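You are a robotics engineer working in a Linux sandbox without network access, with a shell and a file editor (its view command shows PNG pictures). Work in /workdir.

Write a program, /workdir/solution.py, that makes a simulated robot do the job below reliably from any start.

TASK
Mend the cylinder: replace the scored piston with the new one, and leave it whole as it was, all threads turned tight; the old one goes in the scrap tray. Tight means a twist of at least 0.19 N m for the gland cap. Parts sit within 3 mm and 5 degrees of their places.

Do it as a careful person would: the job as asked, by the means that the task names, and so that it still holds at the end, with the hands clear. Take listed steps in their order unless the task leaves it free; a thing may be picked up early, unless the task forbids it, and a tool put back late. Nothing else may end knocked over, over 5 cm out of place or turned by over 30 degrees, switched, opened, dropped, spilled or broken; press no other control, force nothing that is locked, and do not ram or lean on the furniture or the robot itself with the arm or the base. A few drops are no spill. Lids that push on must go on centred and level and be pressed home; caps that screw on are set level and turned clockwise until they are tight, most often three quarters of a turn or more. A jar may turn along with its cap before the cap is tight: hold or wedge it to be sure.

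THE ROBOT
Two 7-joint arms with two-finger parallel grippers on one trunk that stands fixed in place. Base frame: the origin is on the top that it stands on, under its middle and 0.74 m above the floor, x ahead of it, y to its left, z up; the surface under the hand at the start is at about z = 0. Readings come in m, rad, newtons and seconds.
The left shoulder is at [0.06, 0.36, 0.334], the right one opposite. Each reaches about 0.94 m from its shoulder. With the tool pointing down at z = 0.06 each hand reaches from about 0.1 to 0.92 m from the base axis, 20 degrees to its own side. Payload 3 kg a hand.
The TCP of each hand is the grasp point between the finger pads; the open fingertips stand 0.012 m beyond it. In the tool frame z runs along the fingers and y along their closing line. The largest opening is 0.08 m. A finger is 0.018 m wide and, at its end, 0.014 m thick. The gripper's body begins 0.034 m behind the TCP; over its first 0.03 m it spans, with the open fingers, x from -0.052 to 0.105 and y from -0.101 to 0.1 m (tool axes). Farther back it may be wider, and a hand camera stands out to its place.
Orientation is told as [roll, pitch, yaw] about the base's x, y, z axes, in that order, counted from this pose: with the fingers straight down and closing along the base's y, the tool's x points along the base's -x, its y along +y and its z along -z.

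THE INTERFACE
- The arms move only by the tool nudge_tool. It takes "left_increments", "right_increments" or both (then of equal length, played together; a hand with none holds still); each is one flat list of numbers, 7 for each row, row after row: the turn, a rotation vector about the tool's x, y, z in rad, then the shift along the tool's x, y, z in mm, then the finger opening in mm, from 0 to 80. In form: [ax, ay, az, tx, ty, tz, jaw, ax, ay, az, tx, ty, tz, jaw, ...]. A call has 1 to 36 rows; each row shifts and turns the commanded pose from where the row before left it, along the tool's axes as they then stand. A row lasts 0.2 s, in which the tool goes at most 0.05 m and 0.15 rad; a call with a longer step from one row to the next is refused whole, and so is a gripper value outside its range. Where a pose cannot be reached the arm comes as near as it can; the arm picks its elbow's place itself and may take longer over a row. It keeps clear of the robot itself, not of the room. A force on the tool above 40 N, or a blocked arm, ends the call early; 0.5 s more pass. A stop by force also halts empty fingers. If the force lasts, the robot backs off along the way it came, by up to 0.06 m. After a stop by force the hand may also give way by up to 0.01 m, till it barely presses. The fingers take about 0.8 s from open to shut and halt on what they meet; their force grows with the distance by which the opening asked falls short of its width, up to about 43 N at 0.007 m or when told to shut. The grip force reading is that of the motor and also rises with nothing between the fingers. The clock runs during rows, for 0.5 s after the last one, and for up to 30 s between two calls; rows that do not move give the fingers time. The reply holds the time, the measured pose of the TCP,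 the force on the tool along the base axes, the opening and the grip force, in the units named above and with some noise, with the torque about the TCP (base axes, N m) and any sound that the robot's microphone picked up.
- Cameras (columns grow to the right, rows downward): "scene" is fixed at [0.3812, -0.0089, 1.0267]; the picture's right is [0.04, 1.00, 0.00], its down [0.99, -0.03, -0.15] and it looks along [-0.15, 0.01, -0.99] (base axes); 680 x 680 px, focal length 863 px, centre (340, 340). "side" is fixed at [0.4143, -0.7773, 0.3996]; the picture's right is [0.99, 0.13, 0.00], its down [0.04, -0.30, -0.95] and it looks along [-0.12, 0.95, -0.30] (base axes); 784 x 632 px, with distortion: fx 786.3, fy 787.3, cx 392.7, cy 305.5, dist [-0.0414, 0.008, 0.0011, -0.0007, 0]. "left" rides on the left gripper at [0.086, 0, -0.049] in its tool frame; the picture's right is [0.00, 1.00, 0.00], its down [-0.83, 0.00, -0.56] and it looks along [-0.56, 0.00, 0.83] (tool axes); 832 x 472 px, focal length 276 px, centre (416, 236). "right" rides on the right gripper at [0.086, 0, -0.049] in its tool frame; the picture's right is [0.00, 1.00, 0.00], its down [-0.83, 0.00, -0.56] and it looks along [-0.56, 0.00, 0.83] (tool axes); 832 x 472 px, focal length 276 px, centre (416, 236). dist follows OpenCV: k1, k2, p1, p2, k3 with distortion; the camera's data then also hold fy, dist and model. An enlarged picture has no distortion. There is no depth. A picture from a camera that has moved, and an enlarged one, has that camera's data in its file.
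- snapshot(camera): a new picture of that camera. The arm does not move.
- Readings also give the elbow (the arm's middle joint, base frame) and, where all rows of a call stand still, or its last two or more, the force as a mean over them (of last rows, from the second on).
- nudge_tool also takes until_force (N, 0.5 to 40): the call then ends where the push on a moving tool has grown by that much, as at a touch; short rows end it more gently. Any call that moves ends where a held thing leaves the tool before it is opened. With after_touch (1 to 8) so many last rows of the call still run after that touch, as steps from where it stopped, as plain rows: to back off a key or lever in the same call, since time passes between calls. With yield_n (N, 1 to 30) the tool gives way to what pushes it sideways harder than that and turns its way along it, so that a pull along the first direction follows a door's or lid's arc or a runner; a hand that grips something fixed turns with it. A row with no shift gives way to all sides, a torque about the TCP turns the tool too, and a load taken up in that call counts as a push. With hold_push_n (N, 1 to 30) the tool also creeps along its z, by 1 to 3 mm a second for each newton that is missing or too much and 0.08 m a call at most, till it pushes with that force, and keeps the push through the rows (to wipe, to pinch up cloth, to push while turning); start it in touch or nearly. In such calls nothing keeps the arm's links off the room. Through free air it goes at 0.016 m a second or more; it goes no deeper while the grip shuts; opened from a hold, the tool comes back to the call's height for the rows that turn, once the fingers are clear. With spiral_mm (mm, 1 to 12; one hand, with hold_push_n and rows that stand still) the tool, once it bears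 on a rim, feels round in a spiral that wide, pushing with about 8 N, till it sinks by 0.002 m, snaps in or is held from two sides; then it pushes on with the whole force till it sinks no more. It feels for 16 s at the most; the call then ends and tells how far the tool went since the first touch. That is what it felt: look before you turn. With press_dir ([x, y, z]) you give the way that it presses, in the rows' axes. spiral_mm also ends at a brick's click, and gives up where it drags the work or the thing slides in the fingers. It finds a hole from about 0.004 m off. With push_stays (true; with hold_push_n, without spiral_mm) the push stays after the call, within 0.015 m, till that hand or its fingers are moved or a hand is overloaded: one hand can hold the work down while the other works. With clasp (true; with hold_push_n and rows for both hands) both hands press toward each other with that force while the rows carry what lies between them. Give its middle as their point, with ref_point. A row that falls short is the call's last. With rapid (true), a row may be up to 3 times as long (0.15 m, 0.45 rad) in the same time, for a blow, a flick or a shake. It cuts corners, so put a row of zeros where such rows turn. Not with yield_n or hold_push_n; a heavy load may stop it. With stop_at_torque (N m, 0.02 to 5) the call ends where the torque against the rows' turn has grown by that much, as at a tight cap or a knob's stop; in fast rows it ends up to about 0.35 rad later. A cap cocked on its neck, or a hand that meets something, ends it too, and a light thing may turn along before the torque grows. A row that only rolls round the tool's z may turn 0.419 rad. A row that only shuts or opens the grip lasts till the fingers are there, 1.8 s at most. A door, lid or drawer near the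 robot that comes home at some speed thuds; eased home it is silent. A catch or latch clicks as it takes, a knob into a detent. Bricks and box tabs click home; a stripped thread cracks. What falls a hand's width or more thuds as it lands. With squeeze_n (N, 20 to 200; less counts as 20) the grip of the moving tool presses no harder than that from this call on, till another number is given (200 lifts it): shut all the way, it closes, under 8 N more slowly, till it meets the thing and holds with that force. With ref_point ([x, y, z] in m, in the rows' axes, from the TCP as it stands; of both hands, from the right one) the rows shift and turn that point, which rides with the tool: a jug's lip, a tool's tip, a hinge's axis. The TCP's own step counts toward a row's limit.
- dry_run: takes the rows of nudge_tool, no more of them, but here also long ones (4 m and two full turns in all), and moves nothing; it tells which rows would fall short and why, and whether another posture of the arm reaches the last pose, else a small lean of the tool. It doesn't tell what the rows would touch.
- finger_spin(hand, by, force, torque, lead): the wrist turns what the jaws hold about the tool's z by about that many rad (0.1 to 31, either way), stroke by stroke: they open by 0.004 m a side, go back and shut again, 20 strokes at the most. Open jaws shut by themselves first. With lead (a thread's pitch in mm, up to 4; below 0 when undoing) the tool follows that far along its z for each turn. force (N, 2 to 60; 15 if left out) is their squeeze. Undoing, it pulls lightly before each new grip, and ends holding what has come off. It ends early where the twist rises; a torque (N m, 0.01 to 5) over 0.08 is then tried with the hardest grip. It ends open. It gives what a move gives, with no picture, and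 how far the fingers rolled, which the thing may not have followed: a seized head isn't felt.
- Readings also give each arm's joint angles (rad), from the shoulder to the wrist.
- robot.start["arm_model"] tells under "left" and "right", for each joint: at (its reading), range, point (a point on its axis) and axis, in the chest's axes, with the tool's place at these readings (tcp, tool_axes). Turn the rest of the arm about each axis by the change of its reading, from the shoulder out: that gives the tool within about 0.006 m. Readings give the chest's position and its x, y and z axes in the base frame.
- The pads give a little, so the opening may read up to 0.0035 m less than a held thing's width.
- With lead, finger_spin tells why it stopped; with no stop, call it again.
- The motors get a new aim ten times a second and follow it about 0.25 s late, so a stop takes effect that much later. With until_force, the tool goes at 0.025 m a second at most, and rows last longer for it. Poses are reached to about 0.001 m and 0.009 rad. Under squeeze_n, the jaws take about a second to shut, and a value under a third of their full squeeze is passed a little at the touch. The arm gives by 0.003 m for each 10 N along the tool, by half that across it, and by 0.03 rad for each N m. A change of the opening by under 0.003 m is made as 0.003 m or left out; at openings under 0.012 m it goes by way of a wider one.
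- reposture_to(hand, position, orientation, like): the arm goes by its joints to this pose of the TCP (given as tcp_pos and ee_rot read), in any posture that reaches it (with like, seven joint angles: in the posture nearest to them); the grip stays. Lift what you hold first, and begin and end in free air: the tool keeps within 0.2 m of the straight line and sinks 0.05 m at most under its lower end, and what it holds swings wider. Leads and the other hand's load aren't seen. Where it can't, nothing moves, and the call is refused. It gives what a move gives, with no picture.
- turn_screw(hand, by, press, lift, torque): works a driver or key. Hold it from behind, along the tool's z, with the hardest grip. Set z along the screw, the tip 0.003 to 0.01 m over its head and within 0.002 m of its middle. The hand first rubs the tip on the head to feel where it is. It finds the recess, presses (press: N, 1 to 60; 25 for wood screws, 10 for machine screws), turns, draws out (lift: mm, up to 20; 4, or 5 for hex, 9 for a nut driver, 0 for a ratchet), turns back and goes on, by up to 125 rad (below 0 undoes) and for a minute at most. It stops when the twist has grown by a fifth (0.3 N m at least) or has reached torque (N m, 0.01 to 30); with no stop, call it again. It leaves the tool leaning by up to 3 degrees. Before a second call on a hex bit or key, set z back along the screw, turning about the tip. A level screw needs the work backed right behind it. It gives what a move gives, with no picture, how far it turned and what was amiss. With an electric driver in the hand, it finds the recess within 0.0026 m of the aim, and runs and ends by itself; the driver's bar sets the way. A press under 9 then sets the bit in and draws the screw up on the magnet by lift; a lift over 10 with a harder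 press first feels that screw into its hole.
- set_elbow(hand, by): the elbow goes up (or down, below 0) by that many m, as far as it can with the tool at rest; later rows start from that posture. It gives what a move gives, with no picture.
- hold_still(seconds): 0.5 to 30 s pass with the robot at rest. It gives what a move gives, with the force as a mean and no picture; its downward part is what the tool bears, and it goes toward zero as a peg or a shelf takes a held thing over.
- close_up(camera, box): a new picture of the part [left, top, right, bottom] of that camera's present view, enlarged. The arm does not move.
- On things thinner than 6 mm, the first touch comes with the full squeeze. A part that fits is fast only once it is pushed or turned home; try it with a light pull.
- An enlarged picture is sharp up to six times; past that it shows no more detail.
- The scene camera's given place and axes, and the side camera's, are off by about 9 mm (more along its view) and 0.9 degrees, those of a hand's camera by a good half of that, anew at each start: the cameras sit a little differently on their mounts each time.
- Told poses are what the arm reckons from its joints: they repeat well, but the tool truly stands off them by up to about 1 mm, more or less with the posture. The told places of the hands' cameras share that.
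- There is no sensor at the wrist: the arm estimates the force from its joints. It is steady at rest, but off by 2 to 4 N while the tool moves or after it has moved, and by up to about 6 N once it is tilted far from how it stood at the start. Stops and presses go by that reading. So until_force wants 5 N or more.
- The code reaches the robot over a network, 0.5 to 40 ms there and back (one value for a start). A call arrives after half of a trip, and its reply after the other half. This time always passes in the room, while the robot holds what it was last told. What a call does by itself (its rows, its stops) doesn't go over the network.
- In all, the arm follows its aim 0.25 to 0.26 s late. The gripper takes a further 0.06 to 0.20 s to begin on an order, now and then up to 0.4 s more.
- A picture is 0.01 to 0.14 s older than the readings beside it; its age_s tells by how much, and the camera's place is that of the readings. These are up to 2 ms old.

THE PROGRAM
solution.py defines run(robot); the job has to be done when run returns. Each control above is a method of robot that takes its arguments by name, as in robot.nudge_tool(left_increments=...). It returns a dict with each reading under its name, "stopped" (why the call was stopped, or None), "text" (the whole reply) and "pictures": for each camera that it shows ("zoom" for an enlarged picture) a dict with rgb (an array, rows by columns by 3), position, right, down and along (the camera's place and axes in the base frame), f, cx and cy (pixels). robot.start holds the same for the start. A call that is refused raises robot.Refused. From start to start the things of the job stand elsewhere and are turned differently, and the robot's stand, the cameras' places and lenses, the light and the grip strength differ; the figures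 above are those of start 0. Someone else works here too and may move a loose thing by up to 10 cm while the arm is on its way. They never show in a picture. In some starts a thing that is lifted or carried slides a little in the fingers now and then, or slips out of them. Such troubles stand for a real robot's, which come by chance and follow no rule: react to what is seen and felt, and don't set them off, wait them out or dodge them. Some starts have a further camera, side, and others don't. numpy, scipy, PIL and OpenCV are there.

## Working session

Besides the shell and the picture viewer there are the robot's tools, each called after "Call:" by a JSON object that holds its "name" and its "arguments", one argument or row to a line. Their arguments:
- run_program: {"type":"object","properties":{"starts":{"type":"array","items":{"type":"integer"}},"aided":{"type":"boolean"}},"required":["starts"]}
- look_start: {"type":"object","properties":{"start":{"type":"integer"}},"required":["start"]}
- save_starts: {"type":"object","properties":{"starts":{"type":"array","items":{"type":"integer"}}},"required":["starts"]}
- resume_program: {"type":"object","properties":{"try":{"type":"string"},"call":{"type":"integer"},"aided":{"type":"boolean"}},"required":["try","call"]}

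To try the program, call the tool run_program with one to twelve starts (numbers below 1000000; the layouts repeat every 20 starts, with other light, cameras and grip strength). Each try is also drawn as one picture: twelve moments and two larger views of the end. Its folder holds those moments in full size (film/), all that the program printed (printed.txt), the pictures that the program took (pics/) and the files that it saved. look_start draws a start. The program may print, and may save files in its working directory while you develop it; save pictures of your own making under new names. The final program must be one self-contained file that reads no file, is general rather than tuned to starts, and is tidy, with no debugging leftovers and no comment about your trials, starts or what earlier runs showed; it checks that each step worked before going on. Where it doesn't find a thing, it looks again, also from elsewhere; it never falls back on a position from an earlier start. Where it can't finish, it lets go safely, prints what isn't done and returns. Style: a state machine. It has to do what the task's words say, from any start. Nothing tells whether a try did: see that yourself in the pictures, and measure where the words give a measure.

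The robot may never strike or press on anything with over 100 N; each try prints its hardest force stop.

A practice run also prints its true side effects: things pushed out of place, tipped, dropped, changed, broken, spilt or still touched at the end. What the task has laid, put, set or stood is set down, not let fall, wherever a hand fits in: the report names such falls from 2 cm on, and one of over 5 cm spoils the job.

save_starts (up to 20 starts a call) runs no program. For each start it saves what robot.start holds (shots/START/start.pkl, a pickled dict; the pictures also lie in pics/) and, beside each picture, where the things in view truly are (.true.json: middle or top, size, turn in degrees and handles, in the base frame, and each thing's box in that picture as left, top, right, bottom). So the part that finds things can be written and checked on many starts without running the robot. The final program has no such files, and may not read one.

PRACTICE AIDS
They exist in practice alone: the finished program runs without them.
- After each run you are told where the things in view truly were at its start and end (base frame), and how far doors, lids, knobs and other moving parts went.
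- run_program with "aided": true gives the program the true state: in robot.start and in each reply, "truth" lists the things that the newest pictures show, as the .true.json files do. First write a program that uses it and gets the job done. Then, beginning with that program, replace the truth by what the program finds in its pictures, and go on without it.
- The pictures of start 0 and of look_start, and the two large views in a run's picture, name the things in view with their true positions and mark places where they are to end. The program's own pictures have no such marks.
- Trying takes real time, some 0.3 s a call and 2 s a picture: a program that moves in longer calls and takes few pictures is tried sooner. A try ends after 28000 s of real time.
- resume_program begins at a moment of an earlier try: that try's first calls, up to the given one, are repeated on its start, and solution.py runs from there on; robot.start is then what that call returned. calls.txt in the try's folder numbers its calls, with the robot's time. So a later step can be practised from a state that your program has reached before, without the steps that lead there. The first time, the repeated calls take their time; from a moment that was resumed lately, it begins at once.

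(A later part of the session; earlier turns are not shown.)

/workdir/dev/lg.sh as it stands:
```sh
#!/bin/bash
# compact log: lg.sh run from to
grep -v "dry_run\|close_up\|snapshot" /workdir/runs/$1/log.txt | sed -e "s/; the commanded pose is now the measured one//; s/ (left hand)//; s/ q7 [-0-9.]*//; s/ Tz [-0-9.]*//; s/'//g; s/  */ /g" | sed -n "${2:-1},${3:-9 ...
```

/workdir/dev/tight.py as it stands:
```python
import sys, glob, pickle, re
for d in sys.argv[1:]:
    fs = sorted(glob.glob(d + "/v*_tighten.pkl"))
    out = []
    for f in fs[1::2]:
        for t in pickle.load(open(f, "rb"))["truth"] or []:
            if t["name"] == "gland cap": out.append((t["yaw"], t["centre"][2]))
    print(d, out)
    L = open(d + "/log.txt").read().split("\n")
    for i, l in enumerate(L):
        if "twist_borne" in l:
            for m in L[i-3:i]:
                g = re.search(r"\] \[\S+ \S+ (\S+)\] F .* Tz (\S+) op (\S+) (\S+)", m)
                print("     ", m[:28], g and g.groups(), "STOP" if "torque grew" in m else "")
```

Call:
{"name": "run_program", "arguments": {
  "starts": [112,114,115,116,117,118,119,120,121,122,123,124],
  "aided": true
}}

```text
start 112: the program ran to its end; ended at 235 s after 136 calls; force stops 0; side effects: none; picture: runs/024_start112/film.png
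truly, at the start (base frame, m): new piston middle [0.446, -0.182, 0.047], turned 90.0 degrees; gland cap middle [0.335, -0.05, 0.087], turned -90.0 degrees; scored piston middle [0.335, -0.05, 0.073], turned -90.0 degrees; scrap tray top [0.37, 0.17, 0.004], turned -90.0 degrees; leaflet middle [0.631, -0.156, 0.133], turned -97.0 degrees; scrap tray middle [0.37, 0.17, 0.018], turned -90.0 degrees
truly, at the end (base frame, m): new piston middle [0.335, -0.05, 0.073], turned 90.0 degrees; gland cap middle [0.335, -0.05, 0.087], turned -58.0 degrees; scored piston middle [0.372, 0.172, 0.051], turned -89.0 degrees; scrap tray top [0.371, 0.17, 0.004], turned -90.0 degrees; scrap tray middle [0.371, 0.17, 0.018], turned -90.0 degrees; leaflet middle [0.631, -0.156, 0.133], turned -97.0 degrees
TAKE: stopped in row 4 (left hand): the held thing left the tool; the commanded pose is now the measured one
Done: the new piston is in, the cap is tight and the scored piston is in the scrap tray.
prep asse meas asse unsc put_ asse take reco asse take scra asse take inse asse take seat tigh tw0.62 asse calls 136 t 235.0

start 114: the program ran to its end; ended at 220 s after 127 calls; force stops 0; side effects: none; picture: runs/024_start114/film.png
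truly, at the start (base frame, m): new piston middle [0.249, -0.195, 0.047], turned 17.0 degrees; gland cap middle [0.235, -0.1, 0.087], turned -90.0 degrees; scored piston middle [0.235, -0.1, 0.073], turned -90.0 degrees; scrap tray top [0.27, 0.12, 0.004], turned -90.0 degrees; leaflet middle [0.521, -0.02, 0.133], turned -83.0 degrees; scrap tray middle [0.27, 0.12, 0.018], turned -90.0 degrees
truly, at the end (base frame, m): new piston middle [0.235, -0.1, 0.073], turned 16.0 degrees; gland cap middle [0.235, -0.1, 0.087], turned -39.0 degrees; scored piston middle [0.271, 0.125, 0.051], turned -90.0 degrees; scrap tray top [0.27, 0.12, 0.004], turned -90.0 degrees; leaflet middle [0.521, -0.02, 0.133], turned -83.0 degrees; scrap tray middle [0.27, 0.12, 0.018], turned -90.0 degrees
Done: the new piston is in, the cap is tight and the scored piston is in the scrap tray.
prep asse meas asse unsc put_ asse take scra asse take inse asse take seat tigh tw0.66 asse calls 127 t 219.1

start 115: the program ran to its end; ended at 222 s after 123 calls; force stops 0; side effects: none; picture: runs/024_start115/film.png
truly, at the start (base frame, m): new piston middle [0.406, -0.198, 0.047], turned 57.0 degrees; gland cap middle [0.335, -0.05, 0.087], turned -90.0 degrees; scored piston middle [0.335, -0.05, 0.073], turned -90.0 degrees; scrap tray top [0.37, 0.17, 0.004], turned -90.0 degrees; leaflet middle [0.639, 0.047, 0.133], turned -103.0 degrees; scrap tray middle [0.37, 0.17, 0.018], turned -90.0 degrees
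truly, at the end (base frame, m): new piston middle [0.335, -0.05, 0.073], turned 56.0 degrees; gland cap middle [0.335, -0.05, 0.087], turned -59.0 degrees; scored piston middle [0.371, 0.172, 0.051], turned -90.0 degrees; scrap tray top [0.37, 0.17, 0.004], turned -90.0 degrees; scrap tray middle [0.37, 0.17, 0.018], turned -90.0 degrees; leaflet middle [0.639, 0.047, 0.133], turned -103.0 degrees
Done: the new piston is in, the cap is tight and the scored piston is in the scrap tray.
prep asse meas asse unsc put_ asse take scra asse take inse asse take seat tigh tw0.95 asse calls 123 t 221.3

start 116: the program ran to its end; ended at 222 s after 123 calls; force stops 0; side effects: none; picture: runs/024_start116/film.png
truly, at the start (base frame, m): new piston middle [0.364, -0.177, 0.047], turned 0.0 degrees; gland cap middle [0.335, -0.05, 0.087], turned -90.0 degrees; scored piston middle [0.335, -0.05, 0.073], turned -90.0 degrees; scrap tray top [0.37, 0.17, 0.004], turned -90.0 degrees; leaflet middle [0.626, 0.064, 0.133], turned -87.0 degrees
truly, at the end (base frame, m): new piston middle [0.335, -0.05, 0.073], turned 0.0 degrees; gland cap middle [0.335, -0.05, 0.087], turned -58.0 degrees; scored piston middle [0.372, 0.174, 0.051], turned -90.0 degrees; scrap tray top [0.37, 0.17, 0.004], turned -90.0 degrees; scrap tray middle [0.37, 0.17, 0.018], turned -90.0 degrees; leaflet middle [0.626, 0.064, 0.133], turned -87.0 degrees
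Done: the new piston is in, the cap is tight and the scored piston is in the scrap tray.
prep asse meas asse unsc put_ asse take scra asse take inse asse take seat tigh tw0.58 asse calls 123 t 221.5

start 117: the program ran to its end; ended at 244 s after 126 calls; force stops 0; side effects: none; picture: runs/024_start117/film.png
truly, at the start (base frame, m): new piston middle [0.36, -0.187, 0.047], turned 54.0 degrees; gland cap middle [0.335, -0.05, 0.087], turned -90.0 degrees; scored piston middle [0.335, -0.05, 0.073], turned -90.0 degrees; scrap tray top [0.37, 0.17, 0.004], turned -90.0 degrees; leaflet middle [0.643, -0.144, 0.133], turned -79.0 degrees; scrap tray middle [0.37, 0.17, 0.018], turned -90.0 degrees
truly, at the end (base frame, m): new piston middle [0.335, -0.05, 0.073], turned 55.0 degrees; gland cap middle [0.335, -0.05, 0.087], turned -83.0 degrees; scored piston middle [0.37, 0.173, 0.051], turned -90.0 degrees; scrap tray top [0.37, 0.17, 0.004], turned -90.0 degrees; scrap tray middle [0.37, 0.17, 0.018], turned -90.0 degrees; leaflet middle [0.643, -0.144, 0.133], turned -79.0 degrees
Done: the new piston is in, the cap is tight and the scored piston is in the scrap tray.
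prep asse meas asse unsc put_ asse take scra asse take inse asse take seat tigh tw0.63 asse calls 126 t 243.2

start 118: the program ran to its end; ended at 230 s after 131 calls; force stops 0; side effects: none; picture: runs/024_start118/film.png
truly, at the start (base frame, m): new piston middle [0.449, -0.025, 0.047], turned -172.0 degrees; gland cap middle [0.335, 0.0, 0.087], turned -90.0 degrees; scored piston middle [0.335, 0.0, 0.073], turned -90.0 degrees; scrap tray top [0.37, 0.22, 0.004], turned -90.0 degrees; leaflet middle [0.609, -0.077, 0.133], turned -87.0 degrees; scrap tray middle [0.37, 0.22, 0.018], turned -90.0 degrees
truly, at the end (base frame, m): new piston middle [0.335, 0.0, 0.073], turned -171.0 degrees; gland cap middle [0.335, 0.0, 0.087], turned -61.0 degrees; scored piston middle [0.371, 0.222, 0.051], turned -90.0 degrees; scrap tray top [0.37, 0.22, 0.004], turned -90.0 degrees; leaflet middle [0.609, -0.077, 0.133], turned -87.0 degrees; scrap tray middle [0.37, 0.22, 0.018], turned -90.0 degrees
Done: the new piston is in, the cap is tight and the scored piston is in the scrap tray.
prep asse meas asse unsc put_ asse take scra asse take inse asse take seat tigh tw0.35 tw0.78 asse calls 131 t 229.2

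start 119: the program ran to its end; ended at 224 s after 125 calls; force stops 0; side effects: none; picture: runs/024_start119/film.png
truly, at the start (base frame, m): new piston middle [0.313, -0.15, 0.047], turned -23.0 degrees; gland cap middle [0.335, 0.0, 0.087], turned -90.0 degrees; scored piston middle [0.335, 0.0, 0.073], turned -90.0 degrees; scrap tray top [0.37, 0.22, 0.004], turned -90.0 degrees; leaflet middle [0.605, 0.057, 0.133], turned -82.0 degrees; scrap tray middle [0.37, 0.22, 0.018], turned -90.0 degrees
truly, at the end (base frame, m): new piston middle [0.335, 0.0, 0.073], turned -22.0 degrees; gland cap middle [0.335, 0.0, 0.087], turned -67.0 degrees; scored piston middle [0.371, 0.221, 0.051], turned -90.0 degrees; scrap tray top [0.37, 0.22, 0.004], turned -90.0 degrees; leaflet middle [0.605, 0.057, 0.133], turned -82.0 degrees; scrap tray middle [0.37, 0.22, 0.018], turned -90.0 degrees
Done: the new piston is in, the cap is tight and the scored piston is in the scrap tray.
prep asse meas asse unsc put_ asse take scra asse take inse asse take seat tigh tw0.61 asse calls 125 t 224.0

start 120: the program ran to its end; ended at 242 s after 129 calls; force stops 1, the hardest at 40 N; side effects: none; picture: runs/024_start120/film.png
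truly, at the start (base frame, m): new piston middle [0.381, -0.172, 0.047], turned 179.0 degrees; gland cap middle [0.285, 0.0, 0.087], turned -90.0 degrees; scored piston middle [0.285, 0.0, 0.073], turned -90.0 degrees; scrap tray top [0.32, 0.22, 0.004], turned -90.0 degrees; leaflet middle [0.601, -0.064, 0.133], turned -71.0 degrees; scrap tray middle [0.32, 0.22, 0.018], turned -90.0 degrees
truly, at the end (base frame, m): new piston middle [0.285, 0.0, 0.073], turned -179.0 degrees; gland cap middle [0.285, 0.0, 0.087], turned -25.0 degrees; scored piston middle [0.339, 0.193, 0.051], turned -90.0 degrees; scrap tray top [0.32, 0.22, 0.004], turned -90.0 degrees; leaflet middle [0.601, -0.064, 0.133], turned -71.0 degrees; scrap tray middle [0.32, 0.22, 0.018], turned -90.0 degrees
Done: the new piston is in, the cap is tight and the scored piston is in the scrap tray.
prep asse meas asse unsc put_ asse take scra asse take inse asse take seat tigh tw0.05 tw0.46 asse calls 129 t 241.7

start 121: the program ran to its end; ended at 253 s after 149 calls; force stops 0; side effects: none; picture: runs/024_start121/film.png
truly, at the start (base frame, m): new piston middle [0.256, -0.097, 0.047], turned 63.0 degrees; gland cap middle [0.335, 0.0, 0.087], turned -90.0 degrees; scored piston middle [0.335, 0.0, 0.073], turned -90.0 degrees; scrap tray top [0.37, 0.22, 0.004], turned -90.0 degrees; leaflet middle [0.623, -0.053, 0.133], turned -101.0 degrees; scrap tray middle [0.37, 0.22, 0.018], turned -90.0 degrees
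truly, at the end (base frame, m): new piston middle [0.335, 0.0, 0.073], turned 63.0 degrees; gland cap middle [0.335, 0.0, 0.087], turned -69.0 degrees; scored piston middle [0.374, 0.219, 0.051], turned -90.0 degrees; scrap tray top [0.37, 0.22, 0.004], turned -90.0 degrees; leaflet middle [0.623, -0.053, 0.133], turned -101.0 degrees; scrap tray middle [0.37, 0.22, 0.018], turned -90.0 degrees
Done: the new piston is in, the cap is tight and the scored piston is in the scrap tray.
prep asse meas asse unsc put_ asse take scra asse take inse asse take seat tigh tw0.62 asse calls 149 t 252.2

start 122: the program ran to its end; ended at 237 s after 140 calls; force stops 0; side effects: none; picture: runs/024_start122/film.png
truly, at the start (base frame, m): new piston middle [0.226, -0.187, 0.047], turned -146.0 degrees; gland cap middle [0.285, 0.0, 0.087], turned -90.0 degrees; scored piston middle [0.285, 0.0, 0.073], turned -90.0 degrees; scrap tray top [0.32, 0.22, 0.004], turned -90.0 degrees; leaflet middle [0.557, -0.1, 0.133], turned -107.0 degrees; scrap tray middle [0.32, 0.22, 0.018], turned -90.0 degrees
truly, at the end (base frame, m): new piston middle [0.285, 0.0, 0.073], turned -146.0 degrees; gland cap middle [0.285, 0.0, 0.087], turned -87.0 degrees; scored piston middle [0.337, 0.192, 0.051], turned -90.0 degrees; scrap tray top [0.32, 0.22, 0.004], turned -90.0 degrees; leaflet middle [0.557, -0.1, 0.133], turned -107.0 degrees; scrap tray middle [0.32, 0.22, 0.018], turned -90.0 degrees
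TAKE: the gland cap is not where it was
Done: the new piston is in, the cap is tight and the scored piston is in the scrap tray.
prep asse meas asse unsc put_ asse take scra asse take inse asse take reco asse take seat tigh tw0.28 tw0.78 asse calls 140 t 236.6

start 123: the program ran to its end; ended at 258 s after 160 calls; force stops 0; side effects: none; picture: runs/024_start123/film.png
truly, at the start (base frame, m): new piston middle [0.276, -0.196, 0.047], turned 123.0 degrees; gland cap middle [0.335, -0.05, 0.087], turned -90.0 degrees; scored piston middle [0.335, -0.05, 0.073], turned -90.0 degrees; scrap tray top [0.37, 0.17, 0.004], turned -90.0 degrees; leaflet middle [0.594, -0.018, 0.133], turned -75.0 degrees; scrap tray middle [0.37, 0.17, 0.018], turned -90.0 degrees
truly, at the end (base frame, m): new piston middle [0.335, -0.05, 0.073], turned 124.0 degrees; gland cap middle [0.335, -0.05, 0.087], turned -65.0 degrees; scored piston middle [0.374, 0.174, 0.051], turned -89.0 degrees; scrap tray top [0.37, 0.17, 0.004], turned -90.0 degrees; leaflet middle [0.594, -0.018, 0.133], turned -75.0 degrees; scrap tray middle [0.37, 0.17, 0.018], turned -90.0 degrees
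TAKE: stopped in row 4 (left hand): the held thing left the tool; the commanded pose is now the measured one
TAKE: the gland cap is not where it was
Done: the new piston is in, the cap is tight and the scored piston is in the scrap tray.
prep asse meas asse unsc put_ asse take reco asse take scra asse take inse asse take reco asse take seat tigh tw0.34 tw0.81 asse calls 160 t 257.2

start 124: the program ran to its end; ended at 239 s after 166 calls; force stops 0; side effects: none; picture: runs/024_start124/film.png
truly, at the start (base frame, m): new piston middle [0.174, -0.254, 0.047], turned -82.0 degrees; gland cap middle [0.285, -0.1, 0.087], turned -90.0 degrees; scored piston middle [0.285, -0.1, 0.073], turned -90.0 degrees; scrap tray top [0.32, 0.12, 0.004], turned -90.0 degrees; leaflet middle [0.555, -0.104, 0.133], turned -77.0 degrees; scrap tray middle [0.32, 0.12, 0.018], turned -90.0 degrees
truly, at the end (base frame, m): new piston middle [0.285, -0.1, 0.073], turned -81.0 degrees; gland cap middle [0.285, -0.1, 0.087], turned -78.0 degrees; scored piston middle [0.322, 0.125, 0.051], turned -90.0 degrees; scrap tray top [0.32, 0.12, 0.004], turned -90.0 degrees; leaflet middle [0.555, -0.104, 0.133], turned -77.0 degrees; scrap tray middle [0.32, 0.12, 0.018], turned -90.0 degrees
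TAKE: the gland cap is not where it was
Done: the new piston is in, the cap is tight and the scored piston is in the scrap tray.
prep asse meas asse unsc put_ asse take scra asse take inse asse take reco asse take seat tigh tw0.32 tw0.94 asse calls 166 t 238.2
```

```bash
cd /workdir && python3 dev/tight.py runs/024_* | grep -v "^  " ; python3 dev/tight.py runs/024_start120; grep -n "above 40\|over 40\|force" runs/024_start120/log.txt | grep -v until_force | cut -c1-250; dev/lg.sh 024_start120 | tail -42
```

```text
runs/024_start112 [(-57.0, 0.092), (-58.0, 0.087)]
runs/024_start114 [(-38.0, 0.092), (-39.0, 0.087)]
runs/024_start115 [(-57.0, 0.092), (-59.0, 0.087)]
runs/024_start116 [(-56.0, 0.092), (-58.0, 0.087)]
runs/024_start117 [(-65.0, 0.092), (-83.0, 0.087)]
runs/024_start118 [(-59.0, 0.092), (-61.0, 0.087)]
runs/024_start119 [(-65.0, 0.092), (-67.0, 0.087)]
runs/024_start120 [(-24.0, 0.092), (-25.0, 0.087)]
runs/024_start121 [(-70.0, 0.092), (-69.0, 0.087)]
runs/024_start122 [(-86.0, 0.092), (-87.0, 0.087)]
runs/024_start123 [(-63.0, 0.092), (-65.0, 0.087)]
runs/024_start124 [(-76.0, 0.092), (-78.0, 0.087)]
runs/024_start120 [(-24.0, 0.092), (-25.0, 0.087)]
      115 l  {'stop_at_torque': 0. ('-2.714', '-0.29', '0.0543', '24.6') STOP
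      116 l   t 227.6 [0.2822, -0. ('-2.981', '-0.04', '0.0534', '24.5') 
      117 l   t 229.2 [0.2842, -0. ('-2.981', '-0.09', '0.0654', '0.0') 
      120 l  {'stop_at_torque': 0. ('0.764', '-0.3', '0.0543', '24.3') STOP
      121 l   t 236.5 [0.2863, 0.0 ('0.511', '0.4', '0.0536', '25.7') 
      122 l   t 238.0 [0.286, 0.00 ('0.493', '-0.06', '0.0646', '0.0') 
 fit_level gland cap foot [ 0.4195 -0.0796 0. ] axis [0. 0. 1.] tilt 0 score 0.95 centre [ 0.4195 -0.0796 0.014 ]
90 l t 161.7 [0.4207, -0.0795, 0.0673] [-0.005, -0.003, 0.391] F [1.4, 0.8, -0.6] op 0.08 0.2 
91 l t 162.7 [0.4207, -0.0795, 0.0672] [-0.005, -0.003, 0.391] F [1.4, 0.7, -0.6] op 0.0699 0.1 
92 l {until_force: 7.0} t 167.8 [0.421, -0.0796, 0.0153] [-0.003, -0.003, 0.391] F [0.6, -0.6, 1.3] op 0.0699 0.1 
93 l {squeeze_n: 200} t 169.4 [0.421, -0.0796, 0.0154] [-0.005, -0.003, 0.391] F [0.7, -0.8, 1.2] op 0.0543 41.1 
94 l t 171.5 [0.42, -0.0798, 0.1511] [-0.003, -0.003, 0.391] F [0.6, -0.3, -4.1] op 0.0543 41.2 
== seat wanted gland cap cpu 8.2
 choose cost 1.22 pos [0.2852 0.0009 0.0935] yaw 0.39 pitch 0.00 grip (0.015, 0.054) then None 
96 l t 174.3 [0.2849, 0.001, 0.15] [-0.005, -0.005, 0.391] F [1.7, -0.5, -3.6] op 0.0543 41.3 
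97 l {until_force: 8} t 179.2 [0.2862, 0.0005, 0.0946] [-0.003, -0.003, 0.389] F [0.4, 0.5, -0.3] op 0.0543 40.8 stopped in row 22: the force on the tool passed its limit at 40 N (the readin
98 l t 181.1 [0.286, 0.0012, 0.1469] [-0.005, -0.003, 0.389] F [1.0, 0.6, -3.4] op 0.0705 0.1 [stops so far: 1, the hardest at 40 N]
== tighten wanted gland cap cpu 8.3
99 l t 182.8 [0.286, 0.0012, 0.147] [-0.003, -0.003, 0.389] F [0.8, 1.9, -3.3] op 0.08 0.1 [stops so far: 1, the hardest at 40 N]
 cap_on_cylinder foot [0.2849 0.0006 0.0785] axis [0. 0. 1.] tilt 0 score 0.94 
102 l t 184.7 [0.2854, 0.0005, 0.147] [-0.005, -0.005, 0.763] F [1.2, 1.4, -2.6] op 0.0699 0.1 [stops so far: 1, the hardest at 40 N]
103 l {until_force: 7.0} t 189.8 [0.2857, 0.0001, 0.0941] [-0.005, -0.005, 0.763] F [1.3, -0.8, 0.7] op 0.0699 0.1 [stops so far: 1, the hardest at 40 N]
104 l {squeeze_n: 24} t 191.4 [0.2854, 0.0004, 0.0939] [-0.003, -0.005, 0.763] F [0.7, 0.0, 0.4] op 0.0543 24.3 [stops so far: 1, the hardest at 40 N]
105 l {stop_at_torque: 0.3} t 196.1 [0.2847, 0.0007, 0.0925] [-0.002, 0.0, 1.949] F [-2.7, 1.5, -0.1] op 0.0543 24.0 [stops so far: 1, the hardest at 40 N]
106 l t 200.4 [0.2862, 0.0004, 0.0929] [-0.009, -0.002, 0.77] F [0.5, 0.6, -0.7] op 0.0654 0.1 [stops so far: 1, the hardest at 40 N]
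107 l {squeeze_n: 24} t 201.7 [0.2859, 0.0008, 0.0929] [-0.005, -0.002, 0.768] F [-0.3, 0.8, 0.0] op 0.0543 24.2 [stops so far: 1, the hardest at 40 N]
108 l {stop_at_torque: 0.3} t 205.3 [0.2846, 0.0009, 0.0916] [-0.004, 0.0, 1.949] F [-2.6, 2.6, -0.6] op 0.0543 24.6 [stops so far: 1, the hardest at 40 N]
109 l t 208.9 [0.2863, 0.0008, 0.0917] [-0.003, 0.004, 0.773] F [0.4, 1.0, -2.1] op 0.0654 0.1 [stops so far: 1, the hardest at 40 N]
110 l {squeeze_n: 24} t 210.2 [0.286, 0.0011, 0.0915] [-0.002, 0.0, 0.764] F [-0.2, 3.6, -0.7] op 0.0543 24.5 [stops so far: 1, the hardest at 40 N]
111 l {stop_at_torque: 0.3} t 213.7 [0.2842, 0.0013, 0.0904] [-0.002, -0.002, 1.949] F [-6.6, 5.0, 3.7] op 0.0543 24.3 [stops so far: 1, the hardest at 40 N]
112 l t 217.7 [0.2859, 0.0006, 0.0904] [-0.004, -0.004, 0.773] F [0.4, 1.6, -1.2] op 0.0654 0.1 [stops so far: 1, the hardest at 40 N]
113 l {squeeze_n: 24} t 219.0 [0.2859, 0.0007, 0.0903] [-0.003, -0.004, 0.763] F [0.9, 1.8, -1.2] op 0.0543 24.4 [stops so far: 1, the hardest at 40 N]
114 l {stop_at_torque: 0.3} t 220.3 [0.2858, -0.0011, 0.09] [-0.004, -0.004, -0.806] F [0.6, -3.7, -2.0] op 0.0543 24.4 [stops so far: 1, the hardest at 40 N]
115 l {stop_at_torque: 0.3} t 225.1 [0.2838, -0.0006, 0.0895] [-0.002, 0.002, -2.714] F [3.6, 1.3, -0.5] op 0.0543 24.6 stopped in row 20: the torque grew by the amount asked [stops so far: 
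116 l t 227.6 [0.2822, -0.0005, 0.0897] [0.0, 0.0, -2.981] F [-1.4, -0.2, -1.1] op 0.0534 24.5 [stops so far: 1, the hardest at 40 N]
117 l t 229.2 [0.2842, -0.0001, 0.0898] [0.0, 0.0, -2.981] F [0.5, 0.9, -3.1] op 0.0654 0.0 [stops so far: 1, the hardest at 40 N]
 twist_borne 0.049999999999999996 
118 l t 231.9 [0.2853, 0.0008, 0.0906] [-0.002, 0.0, 0.791] F [1.3, -0.6, -1.9] op 0.0654 0.0 [stops so far: 1, the hardest at 40 N]
119 l {squeeze_n: 24} t 233.2 [0.2855, 0.0004, 0.0902] [0.0, 0.002, 0.782] F [-0.2, 1.3, -1.6] op 0.0543 24.8 [stops so far: 1, the hardest at 40 N]
120 l {stop_at_torque: 0.3} t 234.0 [0.2857, 0.0005, 0.0903] [0.0, 0.002, 0.764] F [0.5, -0.9, -2.0] op 0.0543 24.3 stopped in row 2: the torque grew by the amount asked [stops so far: 1, th
121 l t 236.5 [0.2863, 0.0007, 0.0907] [-0.002, 0.004, 0.511] F [3.0, -2.0, -0.6] op 0.0536 25.7 [stops so far: 1, the hardest at 40 N]
122 l t 238.0 [0.286, 0.0007, 0.0905] [-0.002, 0.004, 0.493] F [0.9, 0.4, -0.8] op 0.0646 0.0 [stops so far: 1, the hardest at 40 N]
 twist_borne 0.46 
123 l t 239.1 [0.2859, 0.0009, 0.147] [-0.004, 0.004, 0.493] F [0.6, -0.3, -3.0] op 0.0646 0.1 [stops so far: 1, the hardest at 40 N]
 cap_on_cylinder foot [0.2849 0.0006 0.0742] axis [0. 0. 1.] tilt 0 score 0.94 
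== assess wanted gland cap cpu 9.1
126 l t 241.7 [0.2993, -0.0298, 0.3601] [0.0, 0.18, 0.009] F [1.5, -0.5, -1.8] op 0.0646 0.1 [stops so far: 1, the hardest at 40 N]
 cap_on_cylinder foot [0.2859 0.0011 0.0712] axis [0. 0. 1.] tilt 0 score 0.91 
```

```bash
cd /workdir && for s in 117 121; do echo "#### $s"; grep -v "dry_run\|close_up\|snapshot" runs/024_start$s/log.txt | sed -n '/== seat/,$p' | sed -e "s/; the commanded pose is now the measured one//; s/ (left hand)//; s/ q7 [-0-9.]*//; s/'//g; s/  */ /g" | cut -c1-220; done
```

```text
#### 117
== seat wanted gland cap cpu 8.3
 choose cost 1.23 pos [ 0.3354 -0.0504 0.0935] yaw 0.00 pitch 0.00 grip (0.015, 0.054) then None 
96 l t 160.0 [0.3355, -0.0506, 0.1499] [-0.004, 0.0, 0.002] F [-0.1, 0.9, -0.2] Tz 0.18 op 0.0545 41.0 
97 l {until_force: 8} t 164.3 [0.3355, -0.0507, 0.0998] [-0.004, 0.0, 0.0] F [-1.0, 1.1, 1.0] Tz 0.22 op 0.0545 41.1 stopped in row 19: TOUCH 
98 l {hold_push_n: 10, spiral_mm: 4.0, press_dir: [0.0, 0.0, 1.0]} t 182.2 [0.3344, -0.0496, 0.0929] [-0.007, -0.012, 0.011] F [3.2, -2.3, 5.5] Tz -0.19 op 0.0545 41.2 [the left tool went since the first touch: [-0.0002,
99 l {until_force: 8} t 183.3 [0.3344, -0.0496, 0.0931] [-0.009, -0.012, 0.011] F [2.8, -3.3, 0.8] Tz -0.11 op 0.0545 41.0 stopped in row 3: TOUCH 
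100 l t 185.8 [0.3336, -0.048, 0.1474] [-0.005, -0.011, 0.011] F [0.0, 0.9, -1.4] Tz -0.15 op 0.0705 0.0 
== tighten wanted gland cap cpu 8.3
101 l t 187.6 [0.3351, -0.0495, 0.1471] [-0.002, 0.005, 0.01] F [0.4, 0.7, -0.3] Tz -0.02 op 0.08 0.1 
 cap_on_cylinder foot [ 0.3349 -0.0499 0.0789] axis [0. 0. 1.] tilt 0 score 0.93 
104 l t 190.2 [0.335, -0.0498, 0.1467] [0.002, 0.0, 1.26] F [-0.2, 0.6, 0.9] Tz -0.02 op 0.07 0.0 
105 l {until_force: 7.0} t 195.3 [0.3351, -0.0498, 0.0933] [0.002, 0.0, 1.26] F [-0.7, 0.8, 0.5] Tz 0.02 op 0.07 0.1 
106 l {squeeze_n: 24} t 196.8 [0.3351, -0.0498, 0.0932] [0.002, 0.0, 1.26] F [-0.7, 0.6, 0.6] Tz 0.03 op 0.0542 25.2 
107 l {stop_at_torque: 0.3} t 201.9 [0.3351, -0.0499, 0.0918] [0.0, -0.002, 2.44] F [1.6, 0.0, 0.9] Tz 0.0 op 0.0542 24.4 
108 l t 206.4 [0.3351, -0.0495, 0.0929] [0.003, 0.003, 1.251] F [0.4, -0.2, 1.7] Tz 0.03 op 0.0653 0.0 
109 l {squeeze_n: 24} t 207.8 [0.3353, -0.0496, 0.0929] [0.003, 0.003, 1.251] F [0.0, 0.0, 4.6] Tz 0.04 op 0.0545 24.6 
110 l {stop_at_torque: 0.3} t 211.8 [0.3345, -0.0493, 0.0911] [0.0, 0.0, 2.444] F [-0.7, 0.2, 0.4] Tz 0.07 op 0.0545 24.1 
111 l t 215.3 [0.335, -0.049, 0.091] [0.002, 0.0, 1.264] F [0.4, 1.3, -0.5] Tz -0.01 op 0.0655 0.1 
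112 l {squeeze_n: 24} t 216.7 [0.3354, -0.0493, 0.0911] [0.002, 0.002, 1.251] F [-0.1, 1.1, -0.4] Tz 0.07 op 0.0545 25.2 
113 l {stop_at_torque: 0.3} t 219.8 [0.3345, -0.0494, 0.0896] [0.002, -0.002, 2.438] F [-4.0, 1.6, 0.4] Tz 0.03 op 0.0545 24.4 
114 l t 223.3 [0.3351, -0.0498, 0.09] [0.007, 0.002, 1.26] F [-0.3, 0.2, 1.1] Tz -0.01 op 0.0655 0.0 
115 l {squeeze_n: 24} t 224.7 [0.3354, -0.049, 0.0898] [0.007, 0.002, 1.253] F [0.3, 0.7, 0.9] Tz -0.13 op 0.0545 25.1 
116 l {stop_at_torque: 0.3} t 226.8 [0.3361, -0.0501, 0.0894] [0.005, 0.003, -0.314] F [4.1, -0.6, 0.4] Tz 0.04 op 0.0545 24.3 
117 l {stop_at_torque: 0.3} t 232.4 [0.3343, -0.0504, 0.0887] [0.0, 0.0, -2.48] F [0.3, 1.1, 1.1] Tz -0.29 op 0.0545 24.3 stopped in row 23: the torque grew by the amount asked 
118 l t 235.0 [0.3346, -0.0499, 0.0887] [0.0, 0.002, -2.733] F [2.7, 1.2, 1.3] Tz 0.68 op 0.054 22.9 
119 l t 236.5 [0.3343, -0.0503, 0.0887] [0.0, 0.002, -2.752] F [0.4, 0.1, 1.1] Tz 0.05 op 0.065 0.1 
 twist_borne 0.63 
120 l t 237.6 [0.3343, -0.0504, 0.1468] [0.0, 0.0, -2.75] F [-0.5, 0.0, -1.0] Tz -0.13 op 0.065 0.1 
 cap_on_cylinder foot [ 0.3353 -0.0502 0.0739] axis [0. 0. 1.] tilt 0 score 0.92 
== assess wanted gland cap cpu 9.2
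123 l t 243.2 [0.3, -0.0299, 0.3602] [0.0, 0.178, 0.009] F [0.2, 0.6, 0.3] Tz -0.01 op 0.065 0.0 
 cap_on_cylinder foot [ 0.3372 -0.0508 0.0699] axis [0. 0. 1.] tilt 0 score 0.90 
#### 121
== seat wanted gland cap cpu 16.2
 choose cost 1.23 pos [ 0.3353 -0.0004 0.0935] yaw 0.00 pitch 0.00 grip (0.015, 0.054) then None 
119 l t 172.5 [0.3361, -0.0004, 0.1503] [-0.003, -0.001, 0.0] F [-0.9, -1.2, 0.3] Tz -0.02 op 0.0542 28.9 
120 l {until_force: 8} t 176.7 [0.3361, -0.0006, 0.1005] [-0.003, 0.0, 0.0] F [-1.3, 0.3, 2.4] Tz -0.02 op 0.0542 27.6 stopped in row 18: TOUCH 
121 l {hold_push_n: 10, spiral_mm: 4.0, press_dir: [0.0, 0.0, 1.0]} t 194.4 [0.3355, 0.0001, 0.094] [0.007, 0.002, 0.002] F [4.3, -5.8, 6.7] Tz -0.03 op 0.0542 27.5 [the left tool went since the first touch: [0.0003, 0.0
122 l {until_force: 8} t 195.7 [0.3355, 0.0001, 0.094] [0.007, 0.002, 0.004] F [-0.3, -0.1, 2.6] Tz -0.02 op 0.0542 28.0 stopped in row 4: TOUCH 
123 l t 197.6 [0.3357, 0.0003, 0.1471] [0.007, 0.002, 0.004] F [-0.4, -1.1, -0.3] Tz -0.11 op 0.0702 0.1 
== tighten wanted gland cap cpu 16.3
124 l t 199.3 [0.3348, -0.0001, 0.1472] [0.0, -0.004, 0.003] F [0.8, -0.3, 1.0] Tz -0.04 op 0.08 0.1 
 cap_on_cylinder foot [ 0.3356 -0.0001 0.078 ] axis [0. 0. 1.] tilt 0 score 0.94 
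127 l t 201.6 [0.3353, 0.0001, 0.1469] [-0.003, 0.002, 1.201] F [0.0, -0.9, 1.6] Tz -0.02 op 0.0698 0.1 
128 l {until_force: 7.0} t 206.7 [0.3356, -0.0001, 0.094] [-0.003, 0.002, 1.199] F [0.6, -0.7, 3.4] Tz 0.06 op 0.0698 0.0 
129 l {squeeze_n: 24} t 208.0 [0.3346, 0.0001, 0.0941] [-0.002, 0.0, 1.199] F [-1.8, 1.5, 3.7] Tz 0.01 op 0.0542 22.7 
130 l {stop_at_torque: 0.3} t 212.4 [0.3346, -0.0, 0.0928] [-0.004, 0.0, 2.389] F [-3.2, 2.6, 3.1] Tz 0.16 op 0.0542 21.9 
131 l t 216.5 [0.3353, -0.0006, 0.0924] [-0.003, 0.002, 1.208] F [-0.5, -0.5, 1.1] Tz 0.01 op 0.0651 0.0 
132 l {squeeze_n: 24} t 217.8 [0.3345, -0.0001, 0.0923] [0.002, 0.002, 1.198] F [-5.4, 0.6, 2.6] Tz -0.01 op 0.0542 22.3 
133 l {stop_at_torque: 0.3} t 221.7 [0.3348, -0.0002, 0.0913] [0.0, 0.0, 2.389] F [-0.8, -0.6, 1.8] Tz 0.02 op 0.0542 21.8 
134 l t 225.4 [0.3352, -0.0002, 0.0913] [-0.002, 0.002, 1.213] F [1.0, 0.6, 1.4] Tz 0.08 op 0.0651 0.1 
135 l {squeeze_n: 24} t 226.6 [0.3345, -0.0, 0.0912] [0.002, 0.002, 1.203] F [-1.5, 2.5, 2.0] Tz 0.07 op 0.0542 22.1 
136 l {stop_at_torque: 0.3} t 229.8 [0.3348, -0.0, 0.0899] [0.001, 0.0, 2.388] F [-3.7, 2.0, 3.0] Tz 0.14 op 0.0542 22.5 
137 l t 233.7 [0.3355, 0.0001, 0.0899] [0.0, 0.0, 1.208] F [0.8, 0.7, 1.4] Tz 0.02 op 0.0651 0.1 
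138 l {squeeze_n: 24} t 234.8 [0.3349, 0.0003, 0.0899] [0.002, 0.0, 1.206] F [-1.8, 2.9, 2.5] Tz 0.02 op 0.0542 22.4 
139 l {stop_at_torque: 0.3} t 236.2 [0.3349, 0.0002, 0.0896] [0.0, 0.004, -0.365] F [-4.8, 0.7, 2.8] Tz 0.07 op 0.0542 22.6 
140 l {stop_at_torque: 0.3} t 241.6 [0.3343, -0.0003, 0.089] [-0.002, 0.0, -2.367] F [-0.4, 0.7, 0.2] Tz -0.2 op 0.0542 23.1 stopped in row 21: the torque grew by the amount asked 
141 l t 244.2 [0.3344, -0.0, 0.0891] [-0.002, 0.002, -2.619] F [0.1, -0.9, 2.2] Tz 0.62 op 0.0534 20.2 
142 l t 245.7 [0.3344, -0.0, 0.0891] [-0.002, 0.002, -2.637] F [-0.9, -0.2, 1.4] Tz 0.0 op 0.0647 0.1 
 twist_borne 0.62 
143 l t 246.8 [0.3347, 0.0001, 0.1464] [-0.002, 0.002, -2.637] F [0.2, -1.0, 0.8] Tz 0.11 op 0.0647 0.2 
 cap_on_cylinder foot [ 0.3354 -0.0004 0.0739] axis [0. 0. 1.] tilt 0 score 0.94 
== assess wanted gland cap cpu 17.1
146 l t 252.2 [0.2996, -0.03, 0.3604] [0.0, 0.183, 0.01] F [-0.7, 0.7, 1.4] Tz -0.05 op 0.0647 0.0 
 cap_on_cylinder foot [ 0.3364 -0.0001 0.0708] axis [0. 0. 1.] tilt 0 score 0.91 
```

Call:
{"name": "run_program", "arguments": {
  "starts": [125,126,127,128,129,130,131,132,133,134,135,138],
  "aided": true
}}

```text
start 125: the program ran to its end; ended at 237 s after 142 calls; force stops 0; side effects: none; picture: runs/025_start125/film.png
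truly, at the start (base frame, m): new piston middle [0.34, -0.274, 0.047], turned -86.0 degrees; gland cap middle [0.235, -0.1, 0.087], turned -90.0 degrees; scored piston middle [0.235, -0.1, 0.073], turned -90.0 degrees; scrap tray top [0.27, 0.12, 0.004], turned -90.0 degrees; leaflet middle [0.54, -0.179, 0.133], turned -99.0 degrees
truly, at the end (base frame, m): new piston middle [0.235, -0.1, 0.073], turned -86.0 degrees; gland cap middle [0.235, -0.1, 0.087], turned -100.0 degrees; scored piston middle [0.268, 0.124, 0.051], turned -90.0 degrees; scrap tray top [0.27, 0.12, 0.004], turned -90.0 degrees; scrap tray middle [0.27, 0.12, 0.018], turned -90.0 degrees; leaflet middle [0.54, -0.179, 0.133], turned -99.0 degrees
Done: the new piston is in, the cap is tight and the scored piston is in the scrap tray.
prep asse meas asse unsc put_ asse take scra asse take inse asse take seat tigh tw0.01 tw0.20 tw0.49 asse calls 142 t 236.0

start 126: the program ran to its end; ended at 255 s after 151 calls; force stops 0; side effects: none; picture: runs/025_start126/film.png
truly, at the start (base frame, m): new piston middle [0.286, -0.237, 0.047], turned -153.0 degrees; gland cap middle [0.285, 0.0, 0.087], turned -90.0 degrees; scored piston middle [0.285, 0.0, 0.073], turned -90.0 degrees; scrap tray top [0.32, 0.22, 0.004], turned -90.0 degrees; leaflet middle [0.6, 0.05, 0.133], turned -106.0 degrees; scrap tray middle [0.32, 0.22, 0.018], turned -90.0 degrees
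truly, at the end (base frame, m): new piston middle [0.285, 0.0, 0.073], turned -153.0 degrees; gland cap middle [0.285, 0.0, 0.087], turned -51.0 degrees; scored piston middle [0.337, 0.194, 0.051], turned -90.0 degrees; scrap tray top [0.32, 0.22, 0.004], turned -90.0 degrees; leaflet middle [0.6, 0.05, 0.133], turned -106.0 degrees; scrap tray middle [0.32, 0.22, 0.018], turned -90.0 degrees
TAKE: the gland cap is not where it was
Done: the new piston is in, the cap is tight and the scored piston is in the scrap tray.
prep asse meas asse unsc put_ asse take scra asse take inse asse take reco asse take seat tigh tw-0.01 tw-0.03 tw0.31 tw0.44 asse calls 151 t 254.5

start 127: the program ran to its end; ended at 224 s after 125 calls; force stops 0; side effects: none; picture: runs/025_start127/film.png
truly, at the start (base frame, m): new piston middle [0.313, -0.177, 0.047], turned 158.0 degrees; gland cap middle [0.335, -0.05, 0.087], turned -90.0 degrees; scored piston middle [0.335, -0.05, 0.073], turned -90.0 degrees; scrap tray top [0.37, 0.17, 0.004], turned -90.0 degrees; leaflet middle [0.644, 0.017, 0.133], turned -92.0 degrees; scrap tray middle [0.37, 0.17, 0.018], turned -90.0 degrees
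truly, at the end (base frame, m): new piston middle [0.335, -0.05, 0.073], turned 158.0 degrees; gland cap middle [0.335, -0.05, 0.087], turned -60.0 degrees; scored piston middle [0.372, 0.174, 0.051], turned -90.0 degrees; scrap tray top [0.37, 0.17, 0.004], turned -90.0 degrees; scrap tray middle [0.37, 0.17, 0.018], turned -90.0 degrees; leaflet middle [0.644, 0.017, 0.133], turned -92.0 degrees
Done: the new piston is in, the cap is tight and the scored piston is in the scrap tray.
prep asse meas asse unsc put_ asse take scra asse take inse asse take seat tigh tw0.00 tw0.41 asse calls 125 t 223.5

start 128: the program ran to its end; ended at 227 s after 126 calls; force stops 0; side effects: none; picture: runs/025_start128/film.png
truly, at the start (base frame, m): new piston middle [0.373, -0.07, 0.047], turned 2.0 degrees; gland cap middle [0.285, 0.05, 0.087], turned -90.0 degrees; scored piston middle [0.285, 0.05, 0.073], turned -90.0 degrees; scrap tray top [0.32, 0.27, 0.004], turned -90.0 degrees; leaflet middle [0.556, 0.114, 0.133], turned -90.0 degrees; scrap tray middle [0.32, 0.27, 0.018], turned -90.0 degrees
truly, at the end (base frame, m): new piston middle [0.285, 0.05, 0.073], turned 3.0 degrees; gland cap middle [0.285, 0.05, 0.087], turned -104.0 degrees; scored piston middle [0.341, 0.241, 0.051], turned -89.0 degrees; scrap tray top [0.32, 0.27, 0.004], turned -90.0 degrees; leaflet middle [0.556, 0.114, 0.133], turned -90.0 degrees
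Done: the new piston is in, the cap is tight and the scored piston is in the scrap tray.
prep asse meas asse unsc put_ asse take scra asse take inse asse take seat tigh tw0.86 asse calls 126 t 226.2

start 129: the program ran to its end; ended at 233 s after 126 calls; force stops 0; side effects: none; picture: runs/025_start129/film.png
truly, at the start (base frame, m): new piston middle [0.363, -0.161, 0.047], turned 96.0 degrees; gland cap middle [0.335, -0.05, 0.087], turned -90.0 degrees; scored piston middle [0.335, -0.05, 0.073], turned -90.0 degrees; scrap tray top [0.37, 0.17, 0.004], turned -90.0 degrees; leaflet middle [0.593, -0.168, 0.133], turned -93.0 degrees; scrap tray middle [0.37, 0.17, 0.018], turned -90.0 degrees
truly, at the end (base frame, m): new piston middle [0.335, -0.05, 0.073], turned 97.0 degrees; gland cap middle [0.335, -0.05, 0.087], turned -135.0 degrees; scored piston middle [0.372, 0.173, 0.051], turned -90.0 degrees; scrap tray top [0.37, 0.17, 0.004], turned -90.0 degrees; scrap tray middle [0.37, 0.17, 0.018], turned -90.0 degrees; leaflet middle [0.593, -0.168, 0.133], turned -93.0 degrees
Done: the new piston is in, the cap is tight and the scored piston is in the scrap tray.
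prep asse meas asse unsc put_ asse take scra asse take inse asse take seat tigh tw0.42 asse calls 126 t 232.2

start 130: the program ran to its end; ended at 227 s after 131 calls; force stops 0; side effects: none; picture: runs/025_start130/film.png
truly, at the start (base frame, m): new piston middle [0.415, -0.124, 0.047], turned 164.0 degrees; gland cap middle [0.335, -0.05, 0.087], turned -90.0 degrees; scored piston middle [0.335, -0.05, 0.073], turned -90.0 degrees; scrap tray top [0.37, 0.17, 0.004], turned -90.0 degrees; leaflet middle [0.594, 0.007, 0.133], turned -83.0 degrees; scrap tray middle [0.37, 0.17, 0.018], turned -90.0 degrees
truly, at the end (base frame, m): new piston middle [0.335, -0.05, 0.073], turned 164.0 degrees; gland cap middle [0.335, -0.05, 0.087], turned -68.0 degrees; scored piston middle [0.375, 0.173, 0.051], turned -90.0 degrees; scrap tray top [0.37, 0.17, 0.004], turned -90.0 degrees; leaflet middle [0.594, 0.007, 0.133], turned -83.0 degrees; scrap tray middle [0.37, 0.17, 0.018], turned -90.0 degrees
Done: the new piston is in, the cap is tight and the scored piston is in the scrap tray.
prep asse meas asse unsc put_ asse take scra asse take inse asse take seat tigh tw0.00 tw0.56 asse calls 131 t 226.5

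start 131: the program ran to its end; ended at 226 s after 125 calls; force stops 0; side effects: none; picture: runs/025_start131/film.png
truly, at the start (base frame, m): new piston middle [0.38, -0.256, 0.047], turned -132.0 degrees; gland cap middle [0.285, -0.1, 0.087], turned -90.0 degrees; scored piston middle [0.285, -0.1, 0.073], turned -90.0 degrees; scrap tray top [0.32, 0.12, 0.004], turned -90.0 degrees; leaflet middle [0.576, -0.061, 0.133], turned -103.0 degrees; scrap tray middle [0.32, 0.12, 0.018], turned -90.0 degrees
truly, at the end (base frame, m): new piston middle [0.285, -0.1, 0.073], turned -132.0 degrees; gland cap middle [0.285, -0.1, 0.087], turned -71.0 degrees; scored piston middle [0.322, 0.122, 0.051], turned -91.0 degrees; scrap tray top [0.32, 0.12, 0.004], turned -90.0 degrees; scrap tray middle [0.32, 0.12, 0.018], turned -90.0 degrees; leaflet middle [0.576, -0.061, 0.133], turned -103.0 degrees
Done: the new piston is in, the cap is tight and the scored piston is in the scrap tray.
prep asse meas asse unsc put_ asse take scra asse take inse asse take seat tigh tw0.61 asse calls 125 t 225.0

start 132: the program ran to its end; ended at 237 s after 128 calls; force stops 0; side effects: none; picture: runs/025_start132/film.png
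truly, at the start (base frame, m): new piston middle [0.446, -0.182, 0.047], turned 90.0 degrees; gland cap middle [0.335, -0.05, 0.087], turned -90.0 degrees; scored piston middle [0.335, -0.05, 0.073], turned -90.0 degrees; scrap tray top [0.37, 0.17, 0.004], turned -90.0 degrees; leaflet middle [0.631, -0.156, 0.133], turned -97.0 degrees; scrap tray middle [0.37, 0.17, 0.018], turned -90.0 degrees
truly, at the end (base frame, m): new piston middle [0.335, -0.05, 0.073], turned 91.0 degrees; gland cap middle [0.335, -0.05, 0.087], turned -129.0 degrees; scored piston middle [0.371, 0.171, 0.051], turned -90.0 degrees; scrap tray top [0.37, 0.17, 0.004], turned -90.0 degrees; scrap tray middle [0.37, 0.17, 0.018], turned -90.0 degrees; leaflet middle [0.631, -0.156, 0.133], turned -97.0 degrees
Done: the new piston is in, the cap is tight and the scored piston is in the scrap tray.
prep asse meas asse unsc put_ asse take scra asse take inse asse take seat tigh tw0.65 asse calls 128 t 236.9

start 133: the program ran to its end; ended at 242 s after 134 calls; force stops 0; side effects: none; picture: runs/025_start133/film.png
truly, at the start (base frame, m): new piston middle [0.23, -0.202, 0.047], turned 123.0 degrees; gland cap middle [0.335, -0.05, 0.087], turned -90.0 degrees; scored piston middle [0.335, -0.05, 0.073], turned -90.0 degrees; scrap tray top [0.37, 0.17, 0.004], turned -90.0 degrees; leaflet middle [0.513, -0.179, 0.133], turned -92.0 degrees; scrap tray middle [0.37, 0.17, 0.018], turned -90.0 degrees
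truly, at the end (base frame, m): new piston middle [0.335, -0.05, 0.073], turned 124.0 degrees; gland cap middle [0.335, -0.05, 0.087], turned -64.0 degrees; scored piston middle [0.371, 0.173, 0.051], turned -90.0 degrees; scrap tray top [0.37, 0.17, 0.004], turned -90.0 degrees; leaflet middle [0.513, -0.179, 0.133], turned -92.0 degrees; scrap tray middle [0.37, 0.17, 0.018], turned -90.0 degrees
Done: the new piston is in, the cap is tight and the scored piston is in the scrap tray.
prep asse meas asse unsc put_ asse take scra asse take inse asse take seat tigh tw0.54 asse calls 134 t 241.8

start 134: the program ran to its end; ended at 223 s after 128 calls; force stops 0; side effects: none; picture: runs/025_start134/film.png
truly, at the start (base frame, m): new piston middle [0.249, -0.195, 0.047], turned 17.0 degrees; gland cap middle [0.235, -0.1, 0.087], turned -90.0 degrees; scored piston middle [0.235, -0.1, 0.073], turned -90.0 degrees; scrap tray top [0.27, 0.12, 0.004], turned -90.0 degrees; leaflet middle [0.521, -0.02, 0.133], turned -83.0 degrees; scrap tray middle [0.27, 0.12, 0.018], turned -90.0 degrees
truly, at the end (base frame, m): new piston middle [0.235, -0.1, 0.073], turned 16.0 degrees; gland cap middle [0.235, -0.1, 0.087], turned -57.0 degrees; scored piston middle [0.268, 0.125, 0.051], turned -90.0 degrees; scrap tray top [0.27, 0.12, 0.004], turned -90.0 degrees; leaflet middle [0.521, -0.02, 0.133], turned -83.0 degrees; scrap tray middle [0.27, 0.12, 0.018], turned -90.0 degrees
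Done: the new piston is in, the cap is tight and the scored piston is in the scrap tray.
prep asse meas asse unsc put_ asse take scra asse take inse asse take seat tigh tw0.56 asse calls 128 t 222.1

start 135: the program ran to its end; ended at 218 s after 127 calls; force stops 0; side effects: none; picture: runs/025_start135/film.png
truly, at the start (base frame, m): new piston middle [0.406, -0.198, 0.047], turned 57.0 degrees; gland cap middle [0.335, -0.05, 0.087], turned -90.0 degrees; scored piston middle [0.335, -0.05, 0.073], turned -90.0 degrees; scrap tray top [0.37, 0.17, 0.004], turned -90.0 degrees; leaflet middle [0.639, 0.047, 0.133], turned -103.0 degrees; scrap tray middle [0.37, 0.17, 0.018], turned -90.0 degrees
truly, at the end (base frame, m): new piston middle [0.335, -0.05, 0.073], turned 56.0 degrees; gland cap middle [0.335, -0.05, 0.087], turned -58.0 degrees; scored piston middle [0.373, 0.173, 0.051], turned -90.0 degrees; scrap tray top [0.37, 0.17, 0.004], turned -90.0 degrees; scrap tray middle [0.37, 0.17, 0.018], turned -90.0 degrees; leaflet middle [0.639, 0.047, 0.133], turned -103.0 degrees
Done: the new piston is in, the cap is tight and the scored piston is in the scrap tray.
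prep asse meas asse unsc put_ asse take scra asse take inse asse take seat tigh tw0.69 asse calls 127 t 218.0

start 138: the program ran to its end; ended at 270 s after 159 calls; force stops 0; side effects: none; picture: runs/025_start138/film.png
truly, at the start (base frame, m): new piston middle [0.449, -0.025, 0.047], turned -172.0 degrees; gland cap middle [0.335, 0.0, 0.087], turned -90.0 degrees; scored piston middle [0.335, 0.0, 0.073], turned -90.0 degrees; scrap tray top [0.37, 0.22, 0.004], turned -90.0 degrees; scrap tray middle [0.37, 0.22, 0.018], turned -90.0 degrees; leaflet middle [0.609, -0.077, 0.133], turned -87.0 degrees
truly, at the end (base frame, m): new piston middle [0.335, 0.0, 0.073], turned -167.0 degrees; gland cap middle [0.335, 0.0, 0.087], turned -146.0 degrees; scored piston middle [0.368, 0.222, 0.051], turned -90.0 degrees; scrap tray top [0.37, 0.22, 0.004], turned -90.0 degrees; leaflet middle [0.609, -0.077, 0.133], turned -87.0 degrees; scrap tray middle [0.37, 0.22, 0.018], turned -90.0 degrees
Done: the new piston is in, the cap is tight and the scored piston is in the scrap tray.
prep asse meas asse unsc put_ asse take scra asse take inse asse take seat tigh tw0.28 tw0.40 asse calls 159 t 269.9
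```

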